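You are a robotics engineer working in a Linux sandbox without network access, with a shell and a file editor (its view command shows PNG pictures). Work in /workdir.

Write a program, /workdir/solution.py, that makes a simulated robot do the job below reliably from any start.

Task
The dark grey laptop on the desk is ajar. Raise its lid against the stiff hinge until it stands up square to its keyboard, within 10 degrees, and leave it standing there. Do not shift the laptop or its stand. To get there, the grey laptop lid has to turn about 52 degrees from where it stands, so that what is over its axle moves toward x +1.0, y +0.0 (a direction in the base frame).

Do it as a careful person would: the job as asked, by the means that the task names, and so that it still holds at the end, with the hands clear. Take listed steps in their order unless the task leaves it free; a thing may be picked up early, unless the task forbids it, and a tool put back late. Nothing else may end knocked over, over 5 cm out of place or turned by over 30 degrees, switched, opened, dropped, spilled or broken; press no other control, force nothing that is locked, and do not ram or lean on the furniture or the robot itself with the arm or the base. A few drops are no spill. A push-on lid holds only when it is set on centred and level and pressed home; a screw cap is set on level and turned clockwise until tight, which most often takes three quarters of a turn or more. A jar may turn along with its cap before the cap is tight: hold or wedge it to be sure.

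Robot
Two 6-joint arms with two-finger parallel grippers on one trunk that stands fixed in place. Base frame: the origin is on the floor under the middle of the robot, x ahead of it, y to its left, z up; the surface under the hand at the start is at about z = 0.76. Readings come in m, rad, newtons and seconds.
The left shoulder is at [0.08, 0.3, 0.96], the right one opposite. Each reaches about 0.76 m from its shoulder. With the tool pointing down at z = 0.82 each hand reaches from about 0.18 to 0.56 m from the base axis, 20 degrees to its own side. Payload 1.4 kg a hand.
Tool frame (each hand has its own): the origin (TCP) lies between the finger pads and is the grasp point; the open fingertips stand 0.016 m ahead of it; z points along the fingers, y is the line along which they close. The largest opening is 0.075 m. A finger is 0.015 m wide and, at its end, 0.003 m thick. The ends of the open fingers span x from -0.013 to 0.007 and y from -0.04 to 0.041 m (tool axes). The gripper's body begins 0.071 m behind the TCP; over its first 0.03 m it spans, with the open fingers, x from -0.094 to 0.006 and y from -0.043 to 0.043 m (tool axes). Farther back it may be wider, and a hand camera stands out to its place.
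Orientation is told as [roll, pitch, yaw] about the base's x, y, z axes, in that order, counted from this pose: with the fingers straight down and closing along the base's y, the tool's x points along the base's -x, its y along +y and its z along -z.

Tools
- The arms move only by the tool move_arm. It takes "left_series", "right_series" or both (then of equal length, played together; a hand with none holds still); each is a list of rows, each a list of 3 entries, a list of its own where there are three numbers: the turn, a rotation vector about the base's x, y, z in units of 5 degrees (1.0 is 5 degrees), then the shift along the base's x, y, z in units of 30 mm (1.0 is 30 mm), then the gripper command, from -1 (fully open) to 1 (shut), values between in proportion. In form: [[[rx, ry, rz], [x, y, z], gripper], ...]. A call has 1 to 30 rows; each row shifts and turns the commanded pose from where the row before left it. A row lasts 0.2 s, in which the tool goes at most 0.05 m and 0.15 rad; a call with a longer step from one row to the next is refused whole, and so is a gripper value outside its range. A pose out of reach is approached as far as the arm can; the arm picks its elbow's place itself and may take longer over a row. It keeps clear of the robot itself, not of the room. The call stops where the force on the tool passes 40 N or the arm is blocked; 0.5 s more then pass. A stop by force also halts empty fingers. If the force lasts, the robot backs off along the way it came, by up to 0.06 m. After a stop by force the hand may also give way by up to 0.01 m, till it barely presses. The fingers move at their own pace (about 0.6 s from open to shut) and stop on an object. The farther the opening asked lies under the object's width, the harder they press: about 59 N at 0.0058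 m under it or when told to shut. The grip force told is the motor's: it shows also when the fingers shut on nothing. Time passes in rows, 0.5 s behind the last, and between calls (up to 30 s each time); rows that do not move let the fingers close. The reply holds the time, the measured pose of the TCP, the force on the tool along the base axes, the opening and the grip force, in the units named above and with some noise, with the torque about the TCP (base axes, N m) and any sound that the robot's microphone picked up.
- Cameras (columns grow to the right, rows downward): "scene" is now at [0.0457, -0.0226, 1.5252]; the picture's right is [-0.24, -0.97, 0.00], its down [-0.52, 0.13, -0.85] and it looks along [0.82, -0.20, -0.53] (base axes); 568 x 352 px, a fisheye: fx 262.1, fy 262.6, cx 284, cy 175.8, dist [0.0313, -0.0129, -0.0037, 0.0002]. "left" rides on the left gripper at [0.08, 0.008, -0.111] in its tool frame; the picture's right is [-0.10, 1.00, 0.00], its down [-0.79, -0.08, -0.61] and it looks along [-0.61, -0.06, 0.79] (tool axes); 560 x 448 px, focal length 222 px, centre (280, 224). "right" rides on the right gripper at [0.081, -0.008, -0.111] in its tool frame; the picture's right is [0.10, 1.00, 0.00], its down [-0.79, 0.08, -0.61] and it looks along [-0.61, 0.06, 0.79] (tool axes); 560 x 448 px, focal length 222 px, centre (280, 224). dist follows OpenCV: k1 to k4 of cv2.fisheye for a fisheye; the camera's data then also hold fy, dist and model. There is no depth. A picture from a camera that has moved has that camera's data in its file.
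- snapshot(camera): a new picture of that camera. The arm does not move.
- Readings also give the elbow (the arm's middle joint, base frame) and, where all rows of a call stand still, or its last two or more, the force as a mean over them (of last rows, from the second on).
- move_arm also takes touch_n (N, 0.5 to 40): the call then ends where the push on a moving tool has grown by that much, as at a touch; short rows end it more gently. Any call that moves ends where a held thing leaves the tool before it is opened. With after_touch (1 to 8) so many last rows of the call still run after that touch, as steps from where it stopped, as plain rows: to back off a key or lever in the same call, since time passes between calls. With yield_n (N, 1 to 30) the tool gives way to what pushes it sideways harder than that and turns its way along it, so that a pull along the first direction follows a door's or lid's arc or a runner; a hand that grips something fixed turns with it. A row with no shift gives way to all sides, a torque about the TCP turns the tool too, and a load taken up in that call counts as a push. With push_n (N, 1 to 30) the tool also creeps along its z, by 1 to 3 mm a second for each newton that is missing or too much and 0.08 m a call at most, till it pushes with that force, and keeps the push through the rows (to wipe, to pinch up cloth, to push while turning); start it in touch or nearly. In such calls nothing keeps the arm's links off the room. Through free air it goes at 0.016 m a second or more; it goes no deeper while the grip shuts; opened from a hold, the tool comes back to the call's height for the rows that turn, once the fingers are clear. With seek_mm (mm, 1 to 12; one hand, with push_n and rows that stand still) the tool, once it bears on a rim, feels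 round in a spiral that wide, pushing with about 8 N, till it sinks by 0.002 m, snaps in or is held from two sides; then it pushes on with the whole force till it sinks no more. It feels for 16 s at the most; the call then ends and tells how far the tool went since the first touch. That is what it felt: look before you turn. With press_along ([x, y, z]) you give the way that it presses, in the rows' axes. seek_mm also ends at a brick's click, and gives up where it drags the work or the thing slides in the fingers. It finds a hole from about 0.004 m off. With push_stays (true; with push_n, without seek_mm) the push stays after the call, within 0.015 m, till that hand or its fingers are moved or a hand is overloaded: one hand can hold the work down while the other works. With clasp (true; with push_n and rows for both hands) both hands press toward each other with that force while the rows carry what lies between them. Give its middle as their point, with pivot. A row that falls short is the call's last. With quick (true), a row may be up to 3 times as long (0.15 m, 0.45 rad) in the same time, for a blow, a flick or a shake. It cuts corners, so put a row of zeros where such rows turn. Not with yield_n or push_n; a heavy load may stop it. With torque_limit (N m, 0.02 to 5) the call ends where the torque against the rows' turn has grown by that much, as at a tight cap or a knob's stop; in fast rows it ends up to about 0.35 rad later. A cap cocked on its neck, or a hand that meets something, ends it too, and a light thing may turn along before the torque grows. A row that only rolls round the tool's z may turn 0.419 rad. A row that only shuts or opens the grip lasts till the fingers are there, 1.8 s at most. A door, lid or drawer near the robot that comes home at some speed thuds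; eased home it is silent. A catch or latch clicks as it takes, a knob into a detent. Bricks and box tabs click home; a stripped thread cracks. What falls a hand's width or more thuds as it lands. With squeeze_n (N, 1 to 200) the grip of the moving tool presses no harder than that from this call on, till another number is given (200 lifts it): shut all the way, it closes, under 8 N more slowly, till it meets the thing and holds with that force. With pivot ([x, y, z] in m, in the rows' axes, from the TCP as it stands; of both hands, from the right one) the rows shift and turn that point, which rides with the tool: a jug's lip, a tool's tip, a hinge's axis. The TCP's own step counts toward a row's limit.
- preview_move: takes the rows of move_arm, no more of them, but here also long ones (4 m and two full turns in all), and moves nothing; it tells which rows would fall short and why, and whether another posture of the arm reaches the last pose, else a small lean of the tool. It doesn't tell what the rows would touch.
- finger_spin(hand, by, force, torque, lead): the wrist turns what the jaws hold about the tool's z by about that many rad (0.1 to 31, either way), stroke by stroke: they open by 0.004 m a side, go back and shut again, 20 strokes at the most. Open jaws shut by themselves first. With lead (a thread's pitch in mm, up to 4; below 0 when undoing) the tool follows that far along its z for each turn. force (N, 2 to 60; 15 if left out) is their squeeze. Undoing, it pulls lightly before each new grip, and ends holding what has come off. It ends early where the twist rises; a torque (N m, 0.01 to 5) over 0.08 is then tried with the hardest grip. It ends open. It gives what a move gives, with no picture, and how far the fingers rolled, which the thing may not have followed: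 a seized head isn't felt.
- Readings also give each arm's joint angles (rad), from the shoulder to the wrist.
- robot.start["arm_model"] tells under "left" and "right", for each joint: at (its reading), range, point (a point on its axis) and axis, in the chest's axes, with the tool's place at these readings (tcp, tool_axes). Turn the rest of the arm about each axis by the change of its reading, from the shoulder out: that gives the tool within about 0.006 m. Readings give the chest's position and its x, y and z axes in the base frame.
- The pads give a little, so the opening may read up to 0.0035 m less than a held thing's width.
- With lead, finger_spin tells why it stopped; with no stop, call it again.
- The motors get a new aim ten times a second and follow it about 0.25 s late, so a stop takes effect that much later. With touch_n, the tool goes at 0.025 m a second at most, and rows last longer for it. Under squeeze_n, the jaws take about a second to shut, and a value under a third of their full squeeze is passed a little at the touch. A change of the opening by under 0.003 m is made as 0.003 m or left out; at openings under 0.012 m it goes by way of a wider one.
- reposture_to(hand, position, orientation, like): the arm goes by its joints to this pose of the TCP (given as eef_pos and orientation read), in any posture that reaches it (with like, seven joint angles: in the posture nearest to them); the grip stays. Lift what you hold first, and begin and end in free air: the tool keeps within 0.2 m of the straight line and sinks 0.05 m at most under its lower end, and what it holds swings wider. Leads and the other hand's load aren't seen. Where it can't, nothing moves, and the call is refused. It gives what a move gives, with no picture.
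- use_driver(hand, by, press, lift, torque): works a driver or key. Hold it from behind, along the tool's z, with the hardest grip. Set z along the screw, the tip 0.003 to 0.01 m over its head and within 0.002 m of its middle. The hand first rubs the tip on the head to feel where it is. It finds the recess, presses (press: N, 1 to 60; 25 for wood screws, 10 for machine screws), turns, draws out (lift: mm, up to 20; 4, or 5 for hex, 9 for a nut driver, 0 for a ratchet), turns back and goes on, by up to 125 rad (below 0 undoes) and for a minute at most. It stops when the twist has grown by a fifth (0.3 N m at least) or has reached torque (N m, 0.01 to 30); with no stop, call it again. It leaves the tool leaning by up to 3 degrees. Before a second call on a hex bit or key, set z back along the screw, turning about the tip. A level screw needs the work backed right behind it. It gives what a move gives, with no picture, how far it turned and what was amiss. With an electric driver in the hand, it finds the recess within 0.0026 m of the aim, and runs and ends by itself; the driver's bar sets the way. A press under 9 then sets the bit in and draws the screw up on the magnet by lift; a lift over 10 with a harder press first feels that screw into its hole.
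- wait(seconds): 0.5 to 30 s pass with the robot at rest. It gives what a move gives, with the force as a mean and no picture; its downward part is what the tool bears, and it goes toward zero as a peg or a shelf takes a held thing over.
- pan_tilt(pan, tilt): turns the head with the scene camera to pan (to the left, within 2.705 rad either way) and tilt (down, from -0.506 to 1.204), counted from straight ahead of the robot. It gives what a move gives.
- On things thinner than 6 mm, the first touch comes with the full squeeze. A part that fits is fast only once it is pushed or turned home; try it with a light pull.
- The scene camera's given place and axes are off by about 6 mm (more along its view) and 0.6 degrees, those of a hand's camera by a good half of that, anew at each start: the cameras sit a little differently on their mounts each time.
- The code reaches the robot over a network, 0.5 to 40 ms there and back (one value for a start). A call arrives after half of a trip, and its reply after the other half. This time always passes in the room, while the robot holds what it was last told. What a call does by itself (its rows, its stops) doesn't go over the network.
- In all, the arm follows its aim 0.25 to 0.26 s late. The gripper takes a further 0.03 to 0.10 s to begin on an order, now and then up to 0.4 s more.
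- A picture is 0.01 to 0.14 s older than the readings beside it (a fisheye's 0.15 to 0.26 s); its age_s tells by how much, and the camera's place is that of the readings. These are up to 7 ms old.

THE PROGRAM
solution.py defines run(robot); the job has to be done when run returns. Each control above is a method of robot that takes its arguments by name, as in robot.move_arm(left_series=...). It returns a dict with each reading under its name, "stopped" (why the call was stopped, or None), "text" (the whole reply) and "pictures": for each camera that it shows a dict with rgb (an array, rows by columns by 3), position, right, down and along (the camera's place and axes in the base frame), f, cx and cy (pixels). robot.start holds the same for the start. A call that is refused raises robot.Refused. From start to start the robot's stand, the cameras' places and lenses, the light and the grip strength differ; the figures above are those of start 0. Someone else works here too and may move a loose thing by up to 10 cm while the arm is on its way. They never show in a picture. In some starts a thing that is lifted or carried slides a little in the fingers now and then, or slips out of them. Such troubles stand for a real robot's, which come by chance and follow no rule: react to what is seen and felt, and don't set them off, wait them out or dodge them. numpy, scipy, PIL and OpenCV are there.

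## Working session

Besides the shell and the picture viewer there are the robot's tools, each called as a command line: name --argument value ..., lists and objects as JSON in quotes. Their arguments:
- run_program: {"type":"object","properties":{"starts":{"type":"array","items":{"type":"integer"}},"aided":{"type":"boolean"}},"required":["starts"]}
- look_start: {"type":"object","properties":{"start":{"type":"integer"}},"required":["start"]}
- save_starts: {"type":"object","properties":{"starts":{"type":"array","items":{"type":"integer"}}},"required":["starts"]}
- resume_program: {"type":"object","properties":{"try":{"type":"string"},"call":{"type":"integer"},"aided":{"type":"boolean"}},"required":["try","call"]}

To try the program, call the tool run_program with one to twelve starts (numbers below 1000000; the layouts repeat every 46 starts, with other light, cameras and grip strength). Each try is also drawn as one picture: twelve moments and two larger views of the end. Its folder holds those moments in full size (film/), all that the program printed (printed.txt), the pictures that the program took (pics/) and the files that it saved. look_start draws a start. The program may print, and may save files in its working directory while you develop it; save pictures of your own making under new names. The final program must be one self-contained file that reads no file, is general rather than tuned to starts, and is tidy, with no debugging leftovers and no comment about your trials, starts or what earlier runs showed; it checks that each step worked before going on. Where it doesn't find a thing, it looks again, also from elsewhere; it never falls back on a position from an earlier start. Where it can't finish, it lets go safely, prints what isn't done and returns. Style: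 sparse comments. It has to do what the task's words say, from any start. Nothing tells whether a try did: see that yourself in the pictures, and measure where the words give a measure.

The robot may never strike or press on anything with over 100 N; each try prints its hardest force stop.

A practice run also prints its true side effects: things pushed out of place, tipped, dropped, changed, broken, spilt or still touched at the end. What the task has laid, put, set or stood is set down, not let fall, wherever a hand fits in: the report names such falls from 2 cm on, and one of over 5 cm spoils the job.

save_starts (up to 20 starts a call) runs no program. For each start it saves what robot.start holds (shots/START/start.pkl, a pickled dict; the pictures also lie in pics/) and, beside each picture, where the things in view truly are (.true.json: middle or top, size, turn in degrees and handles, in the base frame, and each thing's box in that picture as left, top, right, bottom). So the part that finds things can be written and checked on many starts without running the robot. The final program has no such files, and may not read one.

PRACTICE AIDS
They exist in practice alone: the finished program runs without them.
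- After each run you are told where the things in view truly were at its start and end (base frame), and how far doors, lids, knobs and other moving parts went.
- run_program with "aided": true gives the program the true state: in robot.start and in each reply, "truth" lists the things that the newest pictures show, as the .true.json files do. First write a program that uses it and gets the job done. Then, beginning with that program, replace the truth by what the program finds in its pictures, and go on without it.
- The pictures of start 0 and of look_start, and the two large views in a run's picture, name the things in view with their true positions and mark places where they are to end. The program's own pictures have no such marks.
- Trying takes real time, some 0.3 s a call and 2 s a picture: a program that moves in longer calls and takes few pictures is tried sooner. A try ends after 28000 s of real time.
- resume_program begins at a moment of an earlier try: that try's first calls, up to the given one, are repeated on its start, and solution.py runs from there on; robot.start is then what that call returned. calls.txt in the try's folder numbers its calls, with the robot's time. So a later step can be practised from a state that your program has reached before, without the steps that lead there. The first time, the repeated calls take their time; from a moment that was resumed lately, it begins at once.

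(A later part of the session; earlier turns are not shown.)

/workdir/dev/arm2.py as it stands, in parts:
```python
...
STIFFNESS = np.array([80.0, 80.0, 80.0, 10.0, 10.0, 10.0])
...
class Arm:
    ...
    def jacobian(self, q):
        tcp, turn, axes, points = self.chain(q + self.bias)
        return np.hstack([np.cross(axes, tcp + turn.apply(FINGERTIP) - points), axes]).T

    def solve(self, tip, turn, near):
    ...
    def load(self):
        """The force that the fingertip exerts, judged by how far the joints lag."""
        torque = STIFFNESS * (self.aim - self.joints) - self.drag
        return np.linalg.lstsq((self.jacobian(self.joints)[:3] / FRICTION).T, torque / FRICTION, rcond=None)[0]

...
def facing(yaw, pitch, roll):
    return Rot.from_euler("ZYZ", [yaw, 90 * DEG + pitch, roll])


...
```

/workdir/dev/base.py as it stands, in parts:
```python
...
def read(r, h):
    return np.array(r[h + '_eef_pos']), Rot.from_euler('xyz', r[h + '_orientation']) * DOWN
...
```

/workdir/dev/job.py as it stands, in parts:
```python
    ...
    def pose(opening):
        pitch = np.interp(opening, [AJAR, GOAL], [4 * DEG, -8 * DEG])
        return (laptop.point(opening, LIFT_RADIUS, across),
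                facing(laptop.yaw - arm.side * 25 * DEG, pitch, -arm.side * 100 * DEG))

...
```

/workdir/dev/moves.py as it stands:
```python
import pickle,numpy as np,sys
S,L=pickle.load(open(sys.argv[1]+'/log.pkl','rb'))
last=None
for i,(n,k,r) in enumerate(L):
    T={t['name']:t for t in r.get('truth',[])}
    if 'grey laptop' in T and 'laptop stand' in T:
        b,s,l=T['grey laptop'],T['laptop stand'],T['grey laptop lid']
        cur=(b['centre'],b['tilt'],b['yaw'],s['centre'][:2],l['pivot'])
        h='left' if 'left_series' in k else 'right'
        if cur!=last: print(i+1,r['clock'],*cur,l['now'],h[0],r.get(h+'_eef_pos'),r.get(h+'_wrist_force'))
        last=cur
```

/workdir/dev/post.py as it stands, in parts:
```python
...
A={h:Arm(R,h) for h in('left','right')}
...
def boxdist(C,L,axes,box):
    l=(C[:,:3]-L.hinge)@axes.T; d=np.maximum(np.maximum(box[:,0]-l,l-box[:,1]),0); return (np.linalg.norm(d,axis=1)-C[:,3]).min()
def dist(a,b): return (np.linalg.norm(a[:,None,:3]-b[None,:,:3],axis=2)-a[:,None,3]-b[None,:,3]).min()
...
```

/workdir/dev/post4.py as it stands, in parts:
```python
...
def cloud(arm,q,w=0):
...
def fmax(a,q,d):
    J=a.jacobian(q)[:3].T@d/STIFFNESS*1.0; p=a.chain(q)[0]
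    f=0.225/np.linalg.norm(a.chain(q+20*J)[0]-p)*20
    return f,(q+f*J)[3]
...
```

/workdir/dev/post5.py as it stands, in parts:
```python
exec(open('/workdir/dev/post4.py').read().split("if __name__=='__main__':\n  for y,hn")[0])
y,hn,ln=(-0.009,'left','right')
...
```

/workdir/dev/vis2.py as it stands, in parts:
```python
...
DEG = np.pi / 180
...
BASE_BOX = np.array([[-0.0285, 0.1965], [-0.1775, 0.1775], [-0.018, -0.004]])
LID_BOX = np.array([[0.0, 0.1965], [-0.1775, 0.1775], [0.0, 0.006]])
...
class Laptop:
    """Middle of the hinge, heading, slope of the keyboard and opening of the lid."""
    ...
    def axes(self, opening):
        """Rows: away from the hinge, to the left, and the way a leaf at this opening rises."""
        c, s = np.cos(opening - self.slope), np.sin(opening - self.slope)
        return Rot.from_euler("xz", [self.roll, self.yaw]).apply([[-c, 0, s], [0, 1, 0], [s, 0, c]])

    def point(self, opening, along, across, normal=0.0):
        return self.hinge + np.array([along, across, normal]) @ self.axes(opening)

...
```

```bash
cd /workdir && cat dev/post4.py; python3 - <<'E'
import pickle,numpy as np
S=pickle.load(open('/workdir/shots/3/start.pkl','rb'))
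m=S['arm_model']['right']
for k in m: print(k,m[k])
E
for s in 3 2; do python3 dev/moves.py runs/012_start$s | cut -c1-170 | tail -22; done
```

```text
import io,contextlib
with contextlib.redirect_stdout(io.StringIO()): exec(open('/workdir/dev/post.py').read().split("if __name__")[0])
def cloud(arm,q,w=0):
    tcp,turn,axes,pts=arm.chain(q); P=[]
    for s in(-1,1):
        for t in np.linspace(0,1.15,16):
            for x in np.linspace(-0.008-0.042*t,0.006,3):
                for y in (0,0.002+0.023*min(t,1)): P.append((x,s*(w/2+y),0.016-0.071*t,0))
    for x in np.linspace(-.094,.006,6):
        for y in np.linspace(-.043,.043,6):
            for z in(-.071,-.083,-.095): P.append((x,y,z,0))
    for z in np.linspace(-.11,-.17,5): P.append((-.044,0,z,.03))
    P.append((.085,0,-.118,.025)); P.append((.04,0,-.125,.012))
    P=np.array(P); W=np.c_[tcp+turn.apply(P[:,:3]),P[:,3]]
    ex=[np.r_[pts[4]+k*axes[4],.035] for k in(-.06,-.03,0,.03)]+[np.r_[pts[3],.045]]+[np.r_[p,.035] for p in np.linspace(pts[2],pts[3],6)]
    return np.vstack([W,ex])
def fmax(a,q,d):
    J=a.jacobian(q)[:3].T@d/STIFFNESS*1.0; p=a.chain(q)[0]
    f=0.225/np.linalg.norm(a.chain(q+20*J)[0]-p)*20
    return f,(q+f*J)[3]
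if __name__=='__main__':
  for y,hn,ln in((-0.009,'left','right'),):
    L=Laptop(.811,y,.87,-.03,23*DEG,38*DEG); h,l=A[hn],A[ln]; s=h.side
    h.tip=np.array([-.002,0,.016]); HC=[]
    print(h.joint_axes)
    for yaw,p,ro in((12,24,90),(25,24,90),(12,24,-90),(25,24,-90)):
        q=h.solve(L.point(0,.19,.1*s),facing(-s*yaw*DEG,p*DEG,s*ro*DEG),h.home); HC.append(cloud(h,q,0)); print('hold',q.round(2),'%.1f'%fmax(h,q,-UP)[0])
    for roll in(50,70,90):
      for o,d,yaws,ps in((38,.05,(25,35),(8,)),(52,.05,(25,35),(18,)),(64,.05,(25,35),(28,)),(64,0,(35,50),(0,-12)),(88,0,(30,),(-12,))):
        l.tip=np.array([0.004,s*(0.002+.324*d)*np.sign(facing(0,0,s*roll*DEG).apply([0,s,0])[2]),.016-d])
        for yaw in yaws:
          for p in ps:
            r=.1965 if d else .182
            at=L.point(o*DEG,r,.025*s); T=facing(s*yaw*DEG,p*DEG,s*roll*DEG)
            try:q=l.solve(at,T,l.home)
            except Trouble: print(roll,o,yaw,'no');continue
            C=cloud(l,q); n=192; f,q4=fmax(l,q,L.axes(o*DEG)[2])
            lo=(C[:n,:3]-L.hinge)@L.axes(o*DEG).T; pen=lo[lo[:,0]<.1965,2].max()
            print(roll,o,d,yaw,p,q.round(1),'e %.0f'%((l.pose(q)[1]*T.inv()).magnitude()/DEG),'N %.1f q4 %.2f'%(f*r/.18,q4),'pen %.3f lid %.3f'%(pen,boxdist(C[n:],L,L.axes(o*DEG),LID_BOX)),'hand',np.array([dist(C,c) for c in HC]))
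at [0.00471, 0.46391, 0.0, 1.62874, 1.04214, 1.57638, -0.00663]
range [[-2.58309, 3.01942], [-1.53589, 2.05949], [0.0, 0.0], [0.03491, 3.05433], [-1.53589, 1.53589], [0.03491, 3.10669], [-2.05949, 2.05949]]
point [[0.06, -0.3, -0.0409], [0.08, -0.2999, 0.0], [0.08, -0.2999, 0.0], [0.1981, -0.2993, 0.2361], [0.4404, -0.2982, 0.166], [0.4804, -0.298, 0.0923], [0.4412, -0.2984, 0.0567]]
axis [[0.0, 0.0, 1.0], [-0.0047, 1.0, 0.0], [0.0, 0.0, 0.0], [-0.0047, 1.0, 0.0], [-0.0047, 1.0, 0.0], [-1.0, -0.0047, -0.0068], [0.0068, -0.0055, -1.0]]
slides [False, False, False, False, False, False, False]
tcp [0.3981, -0.2996, -0.0746]
tool_axes [[-0.9999, -0.0113, -0.0068], [-0.0112, 0.9999, -0.0056], [0.0068, -0.0055, -1.0]]
1 1.1 [0.738, 0.043, 0.827] 23 -92.0 [0.728, 0.044] [0.811, 0.041, 0.87] 38.0 r [0.3981, -0.2994, 0.8854] [0.1, -0.4, -0.3]
12 18.9 [0.738, 0.044, 0.827] 23 -92.0 [0.728, 0.044] [0.811, 0.041, 0.87] 38.0 r [0.65, -0.0529, 0.8216] [-3.7, -1.7, 6.4]
13 20.9 [0.738, 0.044, 0.827] 23 -92.0 [0.728, 0.044] [0.81, 0.041, 0.87] 37.9 r [0.6342, -0.0402, 0.8052] [-6.8, -0.8, 20.0]
23 29.7 [0.738, 0.044, 0.827] 23 -92.0 [0.728, 0.044] [0.811, 0.041, 0.87] 37.9 l [0.6197, 0.0548, 0.9735] [-1.1, 1.0, -9.9]
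35 39.8 [0.751, 0.047, 0.827] 23 -89.0 [0.741, 0.046] [0.824, 0.049, 0.87] 42.4 l [0.6307, 0.0537, 0.9761] [-4.9, 1.6, 0.3]
6 10.3 [0.738, -0.007, 0.827] 23 -92.0 [0.728, -0.006] [0.811, -0.009, 0.87] 38.0 l [0.5721, 0.1683, 0.9183] [-6.9, 0.7, 1.4]
12 19.2 [0.738, -0.007, 0.827] 23 -92.0 [0.728, -0.006] [0.81, -0.009, 0.87] 37.9 l [0.6555, 0.0921, 0.8178] [-3.4, 1.5, 2.8]
36 41.6 [0.751, -0.007, 0.827] 23 -91.0 [0.741, -0.007] [0.823, -0.009, 0.87] 58.6 r [0.6053, -0.0431, 1.2058] [-1.5, 0.3, 0.6]
```

```bash
cd /workdir && sed -n 1,30p dev/post.py | cut -c1-220; cat > dev/post6.py <<'E'
exec(open('/workdir/dev/post4.py').read().split("if __name__=='__main__':\n  for y,hn")[0])
from scipy.spatial import ConvexHull
import sys
FP=np.array([(x,y,.016) for x in(-.008,.006) for y in(-.003,.003)]+[(x,y,-.055) for x in(-.05,.006) for y in(-.025,.025)])
def hook(T,L,s):
    p=T.apply(FP-[0,0,.016])@L.axes(0).T   # along(down-slope), left, normal
    v=list(ConvexHull(p[:,[0,2]]).vertices); k=v.index(int(p[:,2].argmin())) if int(p[:,2].argmin()) in v else int(np.argmin(p[v,2]))
    c=p[v[k]]
    for i in range(len(v)):
        a,b=p[v[(k+i)%len(v)]],p[v[(k+i+1)%len(v)]]
        if b[2]-c[2]>.002:
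            t=(.002-(a[2]-c[2]))/(b[2]-a[2]); m=a+t*(b-a)
            return np.arctan2(b[2]-a[2],b[0]-a[0])/DEG,(m[0]-c[0])*1e3,m*[1,s,1]*1e3
def setup(y,hn,ln):
    global L,h,l,s,LC
    L=Laptop(.811,y,.87,-.03,23*DEG,38*DEG); h,l=A[hn],A[ln]; s=h.side
    h.tip=l.tip=np.array([0,0,.016]); LC=[]
    for o,p in((33,4),(38,4),(50,1),(65,-2)):
        q=l.solve(L.point(o*DEG,.178,LAT*s),facing(L.yaw+s*25*DEG,p*DEG,s*100*DEG),l.home); LC.append(cloud(l,q))
def ev(yaw,p,ro):
    T=facing(L.yaw-s*yaw*DEG,p*DEG,-s*ro*DEG)
    try:q=h.solve(L.point(0,.189,.097*s,-.002),T,h.home)
    except Trouble: return None
    if (h.pose(q)[1]*T.inv()).magnitude()>2*DEG: return None
    C=cloud(h,q); d=np.array([-.4,0,-1]); f,q4=fmax(h,q,d)
    aim=q+26*h.jacobian(q)[:3].T@d/STIFFNESS
    ramp,ov,m=hook(T,L,s)
    cup=(np.hypot(C[:,0]-.695,C[:,1]-L.y-.372)-C[:,3]-.05)[C[:,2]-C[:,3]<.94].min()
    return dict(ramp=ramp,ov=ov,m=m,P=f,aim=aim,lid=boxdist(C,L,L.axes(38*DEG),LID_BOX),desk=(C[192:,2]-C[192:,3]).min()-.76,base=boxdist(C[192:],L,L.axes(0),BASE_BOX),hand=min(dist(C,c) for c in LC),cup=cup)
def show(k,v): print(*k,'ramp %.0f ov %.0f P %.1f lid %.0f desk %.0f base %.0f hand %.0f cup %.0f'%(v['ramp'],v['ov'],v['P'],v['lid']*1e3,v['desk']*1e3,v['base']*1e3,v['hand']*1e3,v['cup']*1e3),v['m'].round(0),v['aim'][3:].round(2))
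LAT=.05
if __name__=='__main__':
    setup(-0.009,'left','right')
    T=Rot.from_euler("Y",-23*DEG)*facing(-58*DEG,33*DEG,-90*DEG); e=T.as_euler("ZYZ")/DEG; k=(-e[0],e[1]-90,-e[2]); show(np.round(k),ev(*k))
    R=[]
    for k in product(range(0,71,10),range(15,66,5),range(-135,136,15)):
        T=facing(L.yaw-s*k[0]*DEG,k[1]*DEG,-s*k[2]*DEG)
        if hook(T,L,s)[0]<33: continue
        v=ev(*k)
        if v and v['lid']>.004 and v['desk']>.008 and v['base']>.008 and v['hand']>.008 and v['cup']>.03: R.append((k,v))
    print(len(R))
    for k,v in sorted(R,key=lambda kv:-kv[1]['ramp'])[:30]: show(k,v)
E
time python3 dev/post6.py
```

```text
import sys,pickle,types,numpy as np
exec(open('/workdir/dev/vis.py').read()+open('/workdir/dev/arm.py').read())
np.set_printoptions(precision=3,suppress=True,linewidth=200)
S=pickle.load(open('/workdir/shots/1/start.pkl','rb'))
R=types.SimpleNamespace(start=S)
A={h:Arm(R,h) for h in('left','right')}
print(A['left'].joint_points,A['left'].limits.T, A['left'].home_tcp)
def cloud(arm,q,w):
    tcp,turn,axes,pts=arm.chain(q); P=[]
    for s in(-1,1):
        for t in np.linspace(0,1,8):
            for x in np.linspace(-0.013-0.05*t,0.007,3):
                for y in (0,0.003+0.028*t): P.append((x,s*(w/2+y),0.016-0.087*t,0))
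    for x in np.linspace(-.094,.006,6):
        for y in np.linspace(-.048,.048,6):
            for z in(-.071,-.086,-.101): P.append((x,y,z,0))
    for z in np.linspace(-.11,-.17,5): P.append((-.044,0,z,.035))
    P.append((.08,0,-.111,.025)); P.append((.04,0,-.125,.012))
    P=np.array(P); W=np.c_[tcp+turn.apply(P[:,:3]),P[:,3]]
    ex=[np.r_[pts[4]+k*axes[4],.035] for k in(-.06,-.03,0,.03,.06)]+[np.r_[pts[3],.045]]+[np.r_[p,.035] for p in np.linspace(pts[2],pts[3],6)]
    return np.vstack([W,ex])
def boxdist(C,L,axes,box):
    l=(C[:,:3]-L.hinge)@axes.T; d=np.maximum(np.maximum(box[:,0]-l,l-box[:,1]),0); return (np.linalg.norm(d,axis=1)-C[:,3]).min()
def dist(a,b): return (np.linalg.norm(a[:,None,:3]-b[None,:,:3],axis=2)-a[:,None,3]-b[None,:,3]).min()
if __name__=='__main__':
  for y in(-0.059,-0.009):
    L=Laptop(.811,y,.87,-.03,23*DEG,38*DEG); h,l=A['left'],A['right']
    h.tip=np.array([0,0,.016]); l.tip=np.array([0,l.side*.0375,.016])
    LC={}
    for o in(38,50,60,75,90):
49.0 19.0 69.0 ramp 28 ov 4 P 21.7 lid 22 desk 23 base 28 hand 89 cup 68 [10.  4. -1.] [-0.02  0.86  0.8 ]
140
60 55 135 ramp 73 ov 1 P 23.5 lid 10 desk 50 base 46 hand 32 cup 67 [ 2. 11. -2.] [1.2  1.32 1.43]
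70 40 -45 ramp 66 ov 1 P 20.3 lid 4 desk 49 base 56 hand 45 cup 49 [ 2.  7. -3.] [ 0.97  0.96 -1.53]
60 50 135 ramp 65 ov 1 P 23.0 lid 14 desk 39 base 44 hand 33 cup 57 [ 3. 11. -3.] [1.04 1.25 1.44]
60 45 -45 ramp 65 ov 1 P 19.5 lid 5 desk 62 base 64 hand 28 cup 63 [ 3.  7. -2.] [ 0.92  1.07 -1.35]
40 55 120 ramp 64 ov 1 P 20.6 lid 4 desk 57 base 59 hand 20 cup 97 [ 3. 10. -1.] [0.94 1.4  1.54]
50 55 135 ramp 62 ov 1 P 21.5 lid 5 desk 50 base 53 hand 26 cup 81 [ 4. 10. -2.] [1.01 1.35 1.62]
50 50 -60 ramp 61 ov 1 P 18.8 lid 11 desk 75 base 73 hand 14 cup 74 [ 2.  2. -1.] [ 0.91  1.18 -1.43]
50 50 120 ramp 61 ov 1 P 21.7 lid 11 desk 47 base 49 hand 19 cup 72 [ 2.  4. -2.] [0.9  1.29 1.37]
50 45 -45 ramp 60 ov 1 P 18.6 lid 7 desk 62 base 67 hand 22 cup 80 [ 4.  6. -2.] [ 0.8   1.15 -1.16]
70 35 -45 ramp 60 ov 1 P 20.0 lid 8 desk 37 base 51 hand 56 cup 47 [ 3.  7. -3.] [ 0.83  0.9  -1.5 ]
50 45 -60 ramp 60 ov 1 P 18.1 lid 18 desk 67 base 69 hand 23 cup 71 [ 2.  7. -2.] [ 0.77  1.14 -1.41]
60 40 -45 ramp 59 ov 1 P 18.9 lid 11 desk 49 base 60 hand 37 cup 60 [ 3.  7. -2.] [ 0.78  1.02 -1.31]
50 55 120 ramp 59 ov 1 P 22.3 lid 5 desk 57 base 54 hand 22 cup 80 [ 2.  3. -2.] [1.06 1.35 1.36]
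50 45 120 ramp 58 ov 1 P 21.3 lid 19 desk 36 base 45 hand 17 cup 67 [ 2. 12. -3.] [0.75 1.23 1.39]
20 50 90 ramp 57 ov 4 P 18.5 lid 12 desk 73 base 69 hand 9 cup 127 [ 5. -5. -0.] [0.74 1.52 1.36]
40 50 120 ramp 57 ov 1 P 20.0 lid 8 desk 47 base 54 hand 18 cup 93 [ 3. 11. -2.] [0.78 1.35 1.55]
40 45 -60 ramp 56 ov 1 P 17.7 lid 22 desk 67 base 74 hand 14 cup 90 [ 3.  7. -1.] [ 0.69  1.24 -1.23]
60 40 -60 ramp 56 ov 1 P 18.4 lid 17 desk 59 base 59 hand 43 cup 56 [ 2.  3. -2.] [ 0.75  1.02 -1.57]
60 40 120 ramp 56 ov 1 P 23.2 lid 23 desk 26 base 34 hand 30 cup 42 [ 1.  4. -4.] [0.78 1.11 1.22]
40 55 135 ramp 56 ov 1 P 20.0 lid 4 desk 50 base 59 hand 14 cup 98 [ 6.  9. -1.] [0.9  1.4  1.81]
50 40 -45 ramp 55 ov 1 P 18.0 lid 11 desk 49 base 64 hand 30 cup 79 [ 4.  6. -2.] [ 0.66  1.1  -1.13]
60 45 135 ramp 55 ov 1 P 22.7 lid 20 desk 27 base 40 hand 35 cup 49 [ 3. 12. -3.] [0.89 1.18 1.46]
50 50 135 ramp 55 ov 1 P 21.0 lid 12 desk 39 base 49 hand 30 cup 75 [ 4. 10. -2.] [0.86 1.29 1.64]
60 45 -60 ramp 55 ov 1 P 18.9 lid 14 desk 67 base 63 hand 33 cup 59 [ 2.  3. -2.] [ 0.89  1.07 -1.6 ]
60 45 120 ramp 55 ov 1 P 23.3 lid 17 desk 36 base 39 hand 27 cup 50 [ 1.  4. -3.] [0.94 1.18 1.2 ]
50 40 -60 ramp 54 ov 1 P 17.5 lid 25 desk 59 base 66 hand 33 cup 69 [ 3.  7. -2.] [ 0.62  1.1  -1.38]
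60 35 -45 ramp 54 ov 1 P 18.5 lid 17 desk 37 base 57 hand 42 cup 59 [ 3.  7. -3.] [ 0.64  0.96 -1.27]
60 50 -60 ramp 53 ov 2 P 19.6 lid 8 desk 75 base 66 hand 23 cup 63 [ 2.  3. -2.] [ 1.02  1.12 -1.63]
60 50 120 ramp 53 ov 2 P 23.7 lid 12 desk 47 base 44 hand 25 cup 58 [ 1.  4. -3.] [1.1  1.25 1.18]
70 30 -45 ramp 53 ov 2 P 19.9 lid 12 desk 24 base 46 hand 62 cup 45 [ 3.  7. -3.] [ 0.69  0.82 -1.45]
real	0m31.523s
user	0m28.165s
sys	0m3.391s
```

```bash
cd /workdir && cat > /tmp/p.py <<'E'
__name__='x'
exec(open('/workdir/dev/post6.py').read())
setup(-0.009,'left','right')
R=[]
for k in product(range(30,66,10),range(25,51,5),range(60,121,10)):
    v=ev(*k)
    if v and v['lid']>.015 and v['desk']>.015 and v['hand']>.02 and v['cup']>.05 and v['ramp']>43: R.append((k,v))
for k,v in sorted(R,key=lambda kv:-kv[1]['ramp'])[:30]: show(k,v)
for a in((-.059,'left','right'),(.041,'right','left'),(-0.009,'right','left'),(-.059,'right','left')):
    setup(*a)
    for k in((50,40,90),(45,42,90)):
        v=ev(*k)
        if v: print(a[:2],end=' '); show(k,v)
E
python3 /tmp/p.py
```

```text
(-0.059, 'left') 50 40 90 ramp 23 ov 5 P 20.5 lid 16 desk 57 base 41 hand 23 cup 70 [ 1.  2. -2.] [0.68 1.18 0.99]
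(-0.059, 'left') 45 42 90 ramp 23 ov 5 P 19.8 lid 14 desk 61 base 45 hand 12 cup 82 [ 2.  2. -2.] [0.68 1.25 1.06]
(0.041, 'right') 50 40 90 ramp 23 ov 5 P 20.2 lid 16 desk 57 base 41 hand 23 cup 413 [ 1.  2. -2.] [0.61 1.21 1.03]
(0.041, 'right') 45 42 90 ramp 23 ov 5 P 19.5 lid 13 desk 61 base 45 hand 12 cup 413 [ 2.  2. -2.] [0.62 1.28 1.1 ]
(-0.009, 'right') 50 40 90 ramp 23 ov 5 P 21.4 lid 16 desk 57 base 41 hand 23 cup 413 [ 1.  2. -2.] [0.59 1.18 0.95]
(-0.009, 'right') 45 42 90 ramp 23 ov 5 P 20.6 lid 14 desk 61 base 45 hand 12 cup 413 [ 2.  2. -2.] [0.6  1.25 1.03]
(-0.059, 'right') 50 40 90 ramp 23 ov 5 P 22.7 lid 16 desk 57 base 41 hand 23 cup 413 [ 1.  2. -2.] [0.6  1.15 0.87]
(-0.059, 'right') 45 42 90 ramp 23 ov 5 P 21.8 lid 15 desk 61 base 45 hand 12 cup 413 [ 2.  2. -2.] [0.6  1.22 0.94]
```

```bash
cd /workdir && cat > /tmp/p.py <<'E'
__name__='x'
exec(open('/workdir/dev/post6.py').read())
setup(-0.009,'left','right')
R=[]
PT=Rot.from_rotvec(np.r_[np.eye(3),-np.eye(3)]*4*DEG)
for k in product(range(20,66,10),range(25,51,5),list(range(-100,-29,10))+list(range(30,141,10))):
    T=facing(L.yaw-s*k[0]*DEG,k[1]*DEG,-s*k[2]*DEG)
    w=min(hook(p*T,L,s)[0] for p in PT)
    if w<36: continue
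    v=ev(*k)
    if v and v['lid']>.012 and v['desk']>.015 and v['hand']>.015 and v['cup']>.045: v['w']=w; R.append((k,v))
for sg in(1,-1):
  for k,v in sorted([r for r in R if r[0][2]*sg>0],key=lambda kv:-kv[1]['w'])[:14]: print('%.0f'%v['w'],end=' | '); show(k,v)
E
python3 /tmp/p.py
```

```text
64 | 60 50 130 ramp 68 ov 1 P 23.2 lid 13 desk 41 base 44 hand 30 cup 57 [ 2.  4. -3.] [1.06 1.25 1.35]
54 | 60 50 140 ramp 61 ov 1 P 22.7 lid 15 desk 37 base 44 hand 35 cup 58 [ 4. 11. -3.] [1.02 1.25 1.53]
52 | 50 50 130 ramp 58 ov 1 P 21.2 lid 12 desk 41 base 49 hand 26 cup 74 [ 4. 11. -2.] [0.87 1.29 1.55]
51 | 60 45 130 ramp 61 ov 1 P 22.9 lid 19 desk 30 base 40 hand 33 cup 49 [ 2. 12. -3.] [0.9  1.18 1.37]
51 | 50 45 120 ramp 58 ov 1 P 21.3 lid 19 desk 36 base 45 hand 17 cup 67 [ 2. 12. -3.] [0.75 1.23 1.39]
51 | 60 45 120 ramp 55 ov 1 P 23.3 lid 17 desk 36 base 39 hand 27 cup 50 [ 1.  4. -3.] [0.94 1.18 1.2 ]
49 | 60 50 120 ramp 53 ov 2 P 23.7 lid 12 desk 47 base 44 hand 25 cup 58 [ 1.  4. -3.] [1.1  1.25 1.18]
43 | 60 45 140 ramp 51 ov 2 P 22.5 lid 21 desk 25 base 40 hand 38 cup 50 [ 4. 12. -3.] [0.87 1.18 1.55]
43 | 50 45 130 ramp 50 ov 2 P 20.9 lid 17 desk 30 base 44 hand 25 cup 69 [ 4. 11. -3.] [0.72 1.23 1.57]
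40 | 30 45 120 ramp 45 ov 2 P 18.1 lid 18 desk 36 base 59 hand 15 cup 105 [ 5. 10. -2.] [0.55 1.39 1.74]
39 | 50 40 120 ramp 48 ov 2 P 21.1 lid 23 desk 26 base 42 hand 16 cup 63 [ 2. 13. -3.] [0.59 1.16 1.42]
39 | 40 45 130 ramp 44 ov 2 P 19.2 lid 12 desk 30 base 51 hand 21 cup 94 [ 5. 10. -2.] [0.6  1.3  1.75]
39 | 20 35 80 ramp 42 ov 8 P 17.0 lid 24 desk 49 base 63 hand 19 cup 125 [ 7. -3.  0.] [0.3  1.46 1.2 ]
38 | 50 45 140 ramp 44 ov 2 P 20.6 lid 16 desk 25 base 45 hand 32 cup 72 [ 6. 10. -3.] [0.7  1.23 1.75]
56 | 50 45 -60 ramp 60 ov 1 P 18.1 lid 18 desk 67 base 69 hand 23 cup 71 [ 2.  7. -2.] [ 0.77  1.14 -1.41]
55 | 60 40 -50 ramp 59 ov 1 P 18.7 lid 15 desk 54 base 61 hand 40 cup 58 [ 3.  7. -2.] [ 0.77  1.02 -1.4 ]
52 | 60 40 -60 ramp 56 ov 1 P 18.4 lid 17 desk 59 base 59 hand 43 cup 56 [ 2.  3. -2.] [ 0.75  1.02 -1.57]
51 | 50 40 -50 ramp 55 ov 1 P 17.8 lid 18 desk 54 base 64 hand 31 cup 75 [ 4.  6. -2.] [ 0.65  1.1  -1.21]
51 | 60 45 -60 ramp 55 ov 1 P 18.9 lid 14 desk 67 base 63 hand 33 cup 59 [ 2.  3. -2.] [ 0.89  1.07 -1.6 ]
50 | 50 40 -60 ramp 54 ov 1 P 17.5 lid 25 desk 59 base 66 hand 33 cup 69 [ 3.  7. -2.] [ 0.62  1.1  -1.38]
49 | 60 35 -50 ramp 53 ov 1 P 18.4 lid 18 desk 41 base 57 hand 45 cup 56 [ 3.  7. -3.] [ 0.62  0.96 -1.36]
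49 | 60 35 -60 ramp 53 ov 2 P 18.1 lid 18 desk 51 base 55 hand 49 cup 53 [ 2.  7. -3.] [ 0.6   0.96 -1.53]
48 | 40 40 -50 ramp 52 ov 2 P 17.3 lid 16 desk 54 base 70 hand 23 cup 97 [ 5.  6. -2.] [ 0.57  1.22 -1.05]
47 | 40 40 -60 ramp 51 ov 2 P 17.0 lid 29 desk 59 base 70 hand 20 cup 89 [ 4.  6. -2.] [ 0.54  1.21 -1.21]
47 | 40 40 -70 ramp 51 ov 2 P 16.8 lid 31 desk 58 base 72 hand 19 cup 84 [ 3.  7. -2.] [ 0.52  1.21 -1.38]
47 | 50 35 -40 ramp 51 ov 2 P 17.7 lid 12 desk 33 base 62 hand 31 cup 83 [ 5.  6. -2.] [ 0.52  1.06 -1.01]
45 | 50 35 -50 ramp 49 ov 2 P 17.4 lid 24 desk 41 base 61 hand 34 cup 74 [ 4.  6. -3.] [ 0.49  1.06 -1.17]
45 | 60 30 -40 ramp 48 ov 2 P 18.5 lid 16 desk 20 base 54 hand 45 cup 62 [ 4.  6. -3.] [ 0.49  0.9  -1.14]
```

View /workdir/runs/020_start3/pics/034_left.png

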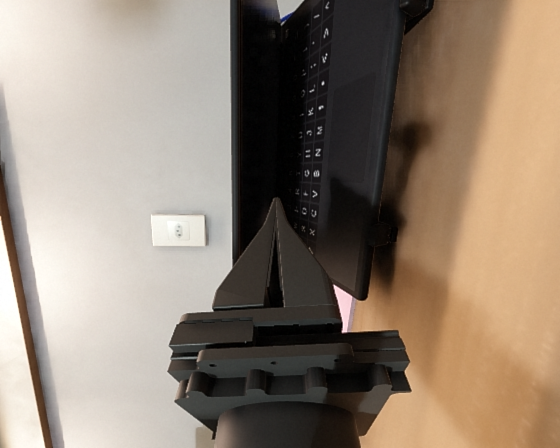

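```bash
cd /workdir && cat > /tmp/p.py <<'E'
__name__='x'
exec(open('/workdir/dev/post6.py').read())
for LAT in(.05,.035):
  setup(-0.009,'left','right')
  for k in product((50,55,60),(38,42),(110,117,124)):
    T=facing(L.yaw-s*k[0]*DEG,k[1]*DEG,-s*k[2]*DEG)
    PT=Rot.from_rotvec(np.r_[np.eye(3),-np.eye(3)]*4*DEG)
    w=min(hook(p*T,L,s)[0] for p in PT)
    v=ev(*k)
    if v and (LAT==.05 or k[0]==55): print(LAT,'%.0f'%w,end=' | '); show(k,v)
for a in((-.059,'left','right'),(.041,'right','left'),(-0.009,'right','left'),(-.059,'right','left')):
    setup(*a)
    for k in((55,40,117),):
        v=ev(*k)
        if v: print(a[:2],end=' '); show(k,v)
E
python3 /tmp/p.py
```

```text
0.05 43 | 50 38 110 ramp 48 ov 2 P 21.4 lid 26 desk 31 base 39 hand 14 cup 61 [ 1.  4. -3.] [0.55 1.13 1.25]
0.05 37 | 50 38 117 ramp 47 ov 2 P 21.2 lid 26 desk 24 base 40 hand 15 cup 61 [ 2. 13. -3.] [0.53 1.13 1.38]
0.05 32 | 50 38 124 ramp 40 ov 2 P 21.0 lid 26 desk 18 base 39 hand 19 cup 63 [ 4. 13. -3.] [0.52 1.13 1.5 ]
0.05 42 | 50 42 110 ramp 47 ov 2 P 21.5 lid 22 desk 39 base 42 hand 12 cup 64 [ 1.  4. -3.] [0.68 1.19 1.23]
0.05 47 | 50 42 117 ramp 55 ov 1 P 21.3 lid 22 desk 32 base 43 hand 14 cup 64 [ 2. 12. -3.] [0.66 1.19 1.35]
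0.05 41 | 50 42 124 ramp 48 ov 2 P 21.1 lid 21 desk 27 base 43 hand 19 cup 65 [ 3. 12. -3.] [0.64 1.19 1.48]
0.05 41 | 55 38 110 ramp 46 ov 2 P 22.4 lid 27 desk 31 base 35 hand 22 cup 50 [ 1.  4. -3.] [0.64 1.1  1.16]
0.05 41 | 55 38 117 ramp 53 ov 2 P 22.2 lid 27 desk 24 base 36 hand 23 cup 50 [ 1. 14. -4.] [0.62 1.1  1.28]
0.05 33 | 55 38 124 ramp 44 ov 2 P 22.0 lid 28 desk 18 base 36 hand 26 cup 50 [ 3. 14. -4.] [0.6  1.1  1.41]
0.05 41 | 55 42 110 ramp 45 ov 2 P 22.5 lid 22 desk 39 base 39 hand 19 cup 54 [ 1.  4. -3.] [0.76 1.16 1.14]
0.05 50 | 55 42 117 ramp 54 ov 1 P 22.3 lid 22 desk 32 base 39 hand 20 cup 54 [ 1.  4. -3.] [0.74 1.16 1.26]
0.05 44 | 55 42 124 ramp 54 ov 1 P 22.0 lid 23 desk 27 base 40 hand 25 cup 54 [ 2. 13. -3.] [0.73 1.16 1.38]
0.05 40 | 60 38 110 ramp 44 ov 2 P 23.4 lid 26 desk 31 base 33 hand 31 cup 41 [ 0.  4. -4.] [0.75 1.07 1.07]
0.05 48 | 60 38 117 ramp 53 ov 2 P 23.3 lid 26 desk 24 base 33 hand 31 cup 40 [ 1.  4. -4.] [0.73 1.08 1.19]
0.05 36 | 60 38 124 ramp 50 ov 2 P 23.1 lid 26 desk 18 base 33 hand 33 cup 40 [ 2. 15. -4.] [0.71 1.08 1.31]
0.05 39 | 60 42 110 ramp 43 ov 2 P 23.5 lid 21 desk 39 base 37 hand 27 cup 46 [ 0.  4. -3.] [0.88 1.13 1.04]
0.05 47 | 60 42 117 ramp 52 ov 2 P 23.3 lid 21 desk 32 base 36 hand 28 cup 45 [ 1.  4. -3.] [0.85 1.14 1.16]
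0.05 50 | 60 42 124 ramp 61 ov 1 P 23.1 lid 21 desk 27 base 36 hand 31 cup 45 [ 1.  4. -4.] [0.83 1.14 1.28]
0.035 41 | 55 38 110 ramp 46 ov 2 P 22.4 lid 27 desk 31 base 35 hand 34 cup 50 [ 1.  4. -3.] [0.64 1.1  1.16]
0.035 41 | 55 38 117 ramp 53 ov 2 P 22.2 lid 27 desk 24 base 36 hand 34 cup 50 [ 1. 14. -4.] [0.62 1.1  1.28]
0.035 33 | 55 38 124 ramp 44 ov 2 P 22.0 lid 28 desk 18 base 36 hand 36 cup 50 [ 3. 14. -4.] [0.6  1.1  1.41]
0.035 41 | 55 42 110 ramp 45 ov 2 P 22.5 lid 22 desk 39 base 39 hand 30 cup 54 [ 1.  4. -3.] [0.76 1.16 1.14]
0.035 50 | 55 42 117 ramp 54 ov 1 P 22.3 lid 22 desk 32 base 39 hand 31 cup 54 [ 1.  4. -3.] [0.74 1.16 1.26]
0.035 44 | 55 42 124 ramp 54 ov 1 P 22.0 lid 23 desk 27 base 40 hand 34 cup 54 [ 2. 13. -3.] [0.73 1.16 1.38]
(-0.059, 'left') 55 40 117 ramp 55 ov 1 P 20.9 lid 24 desk 28 base 37 hand 32 cup 57 [ 1.  4. -3.] [0.69 1.15 1.36]
(0.041, 'right') 55 40 117 ramp 55 ov 1 P 20.5 lid 23 desk 28 base 37 hand 32 cup 413 [ 1.  4. -3.] [0.6  1.17 1.41]
(-0.009, 'right') 55 40 117 ramp 55 ov 1 P 21.9 lid 24 desk 28 base 37 hand 32 cup 413 [ 1.  4. -3.] [0.6  1.15 1.32]
(-0.059, 'right') 55 40 117 ramp 55 ov 1 P 23.3 lid 24 desk 28 base 37 hand 32 cup 413 [ 1.  4. -3.] [0.62 1.13 1.23]
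```

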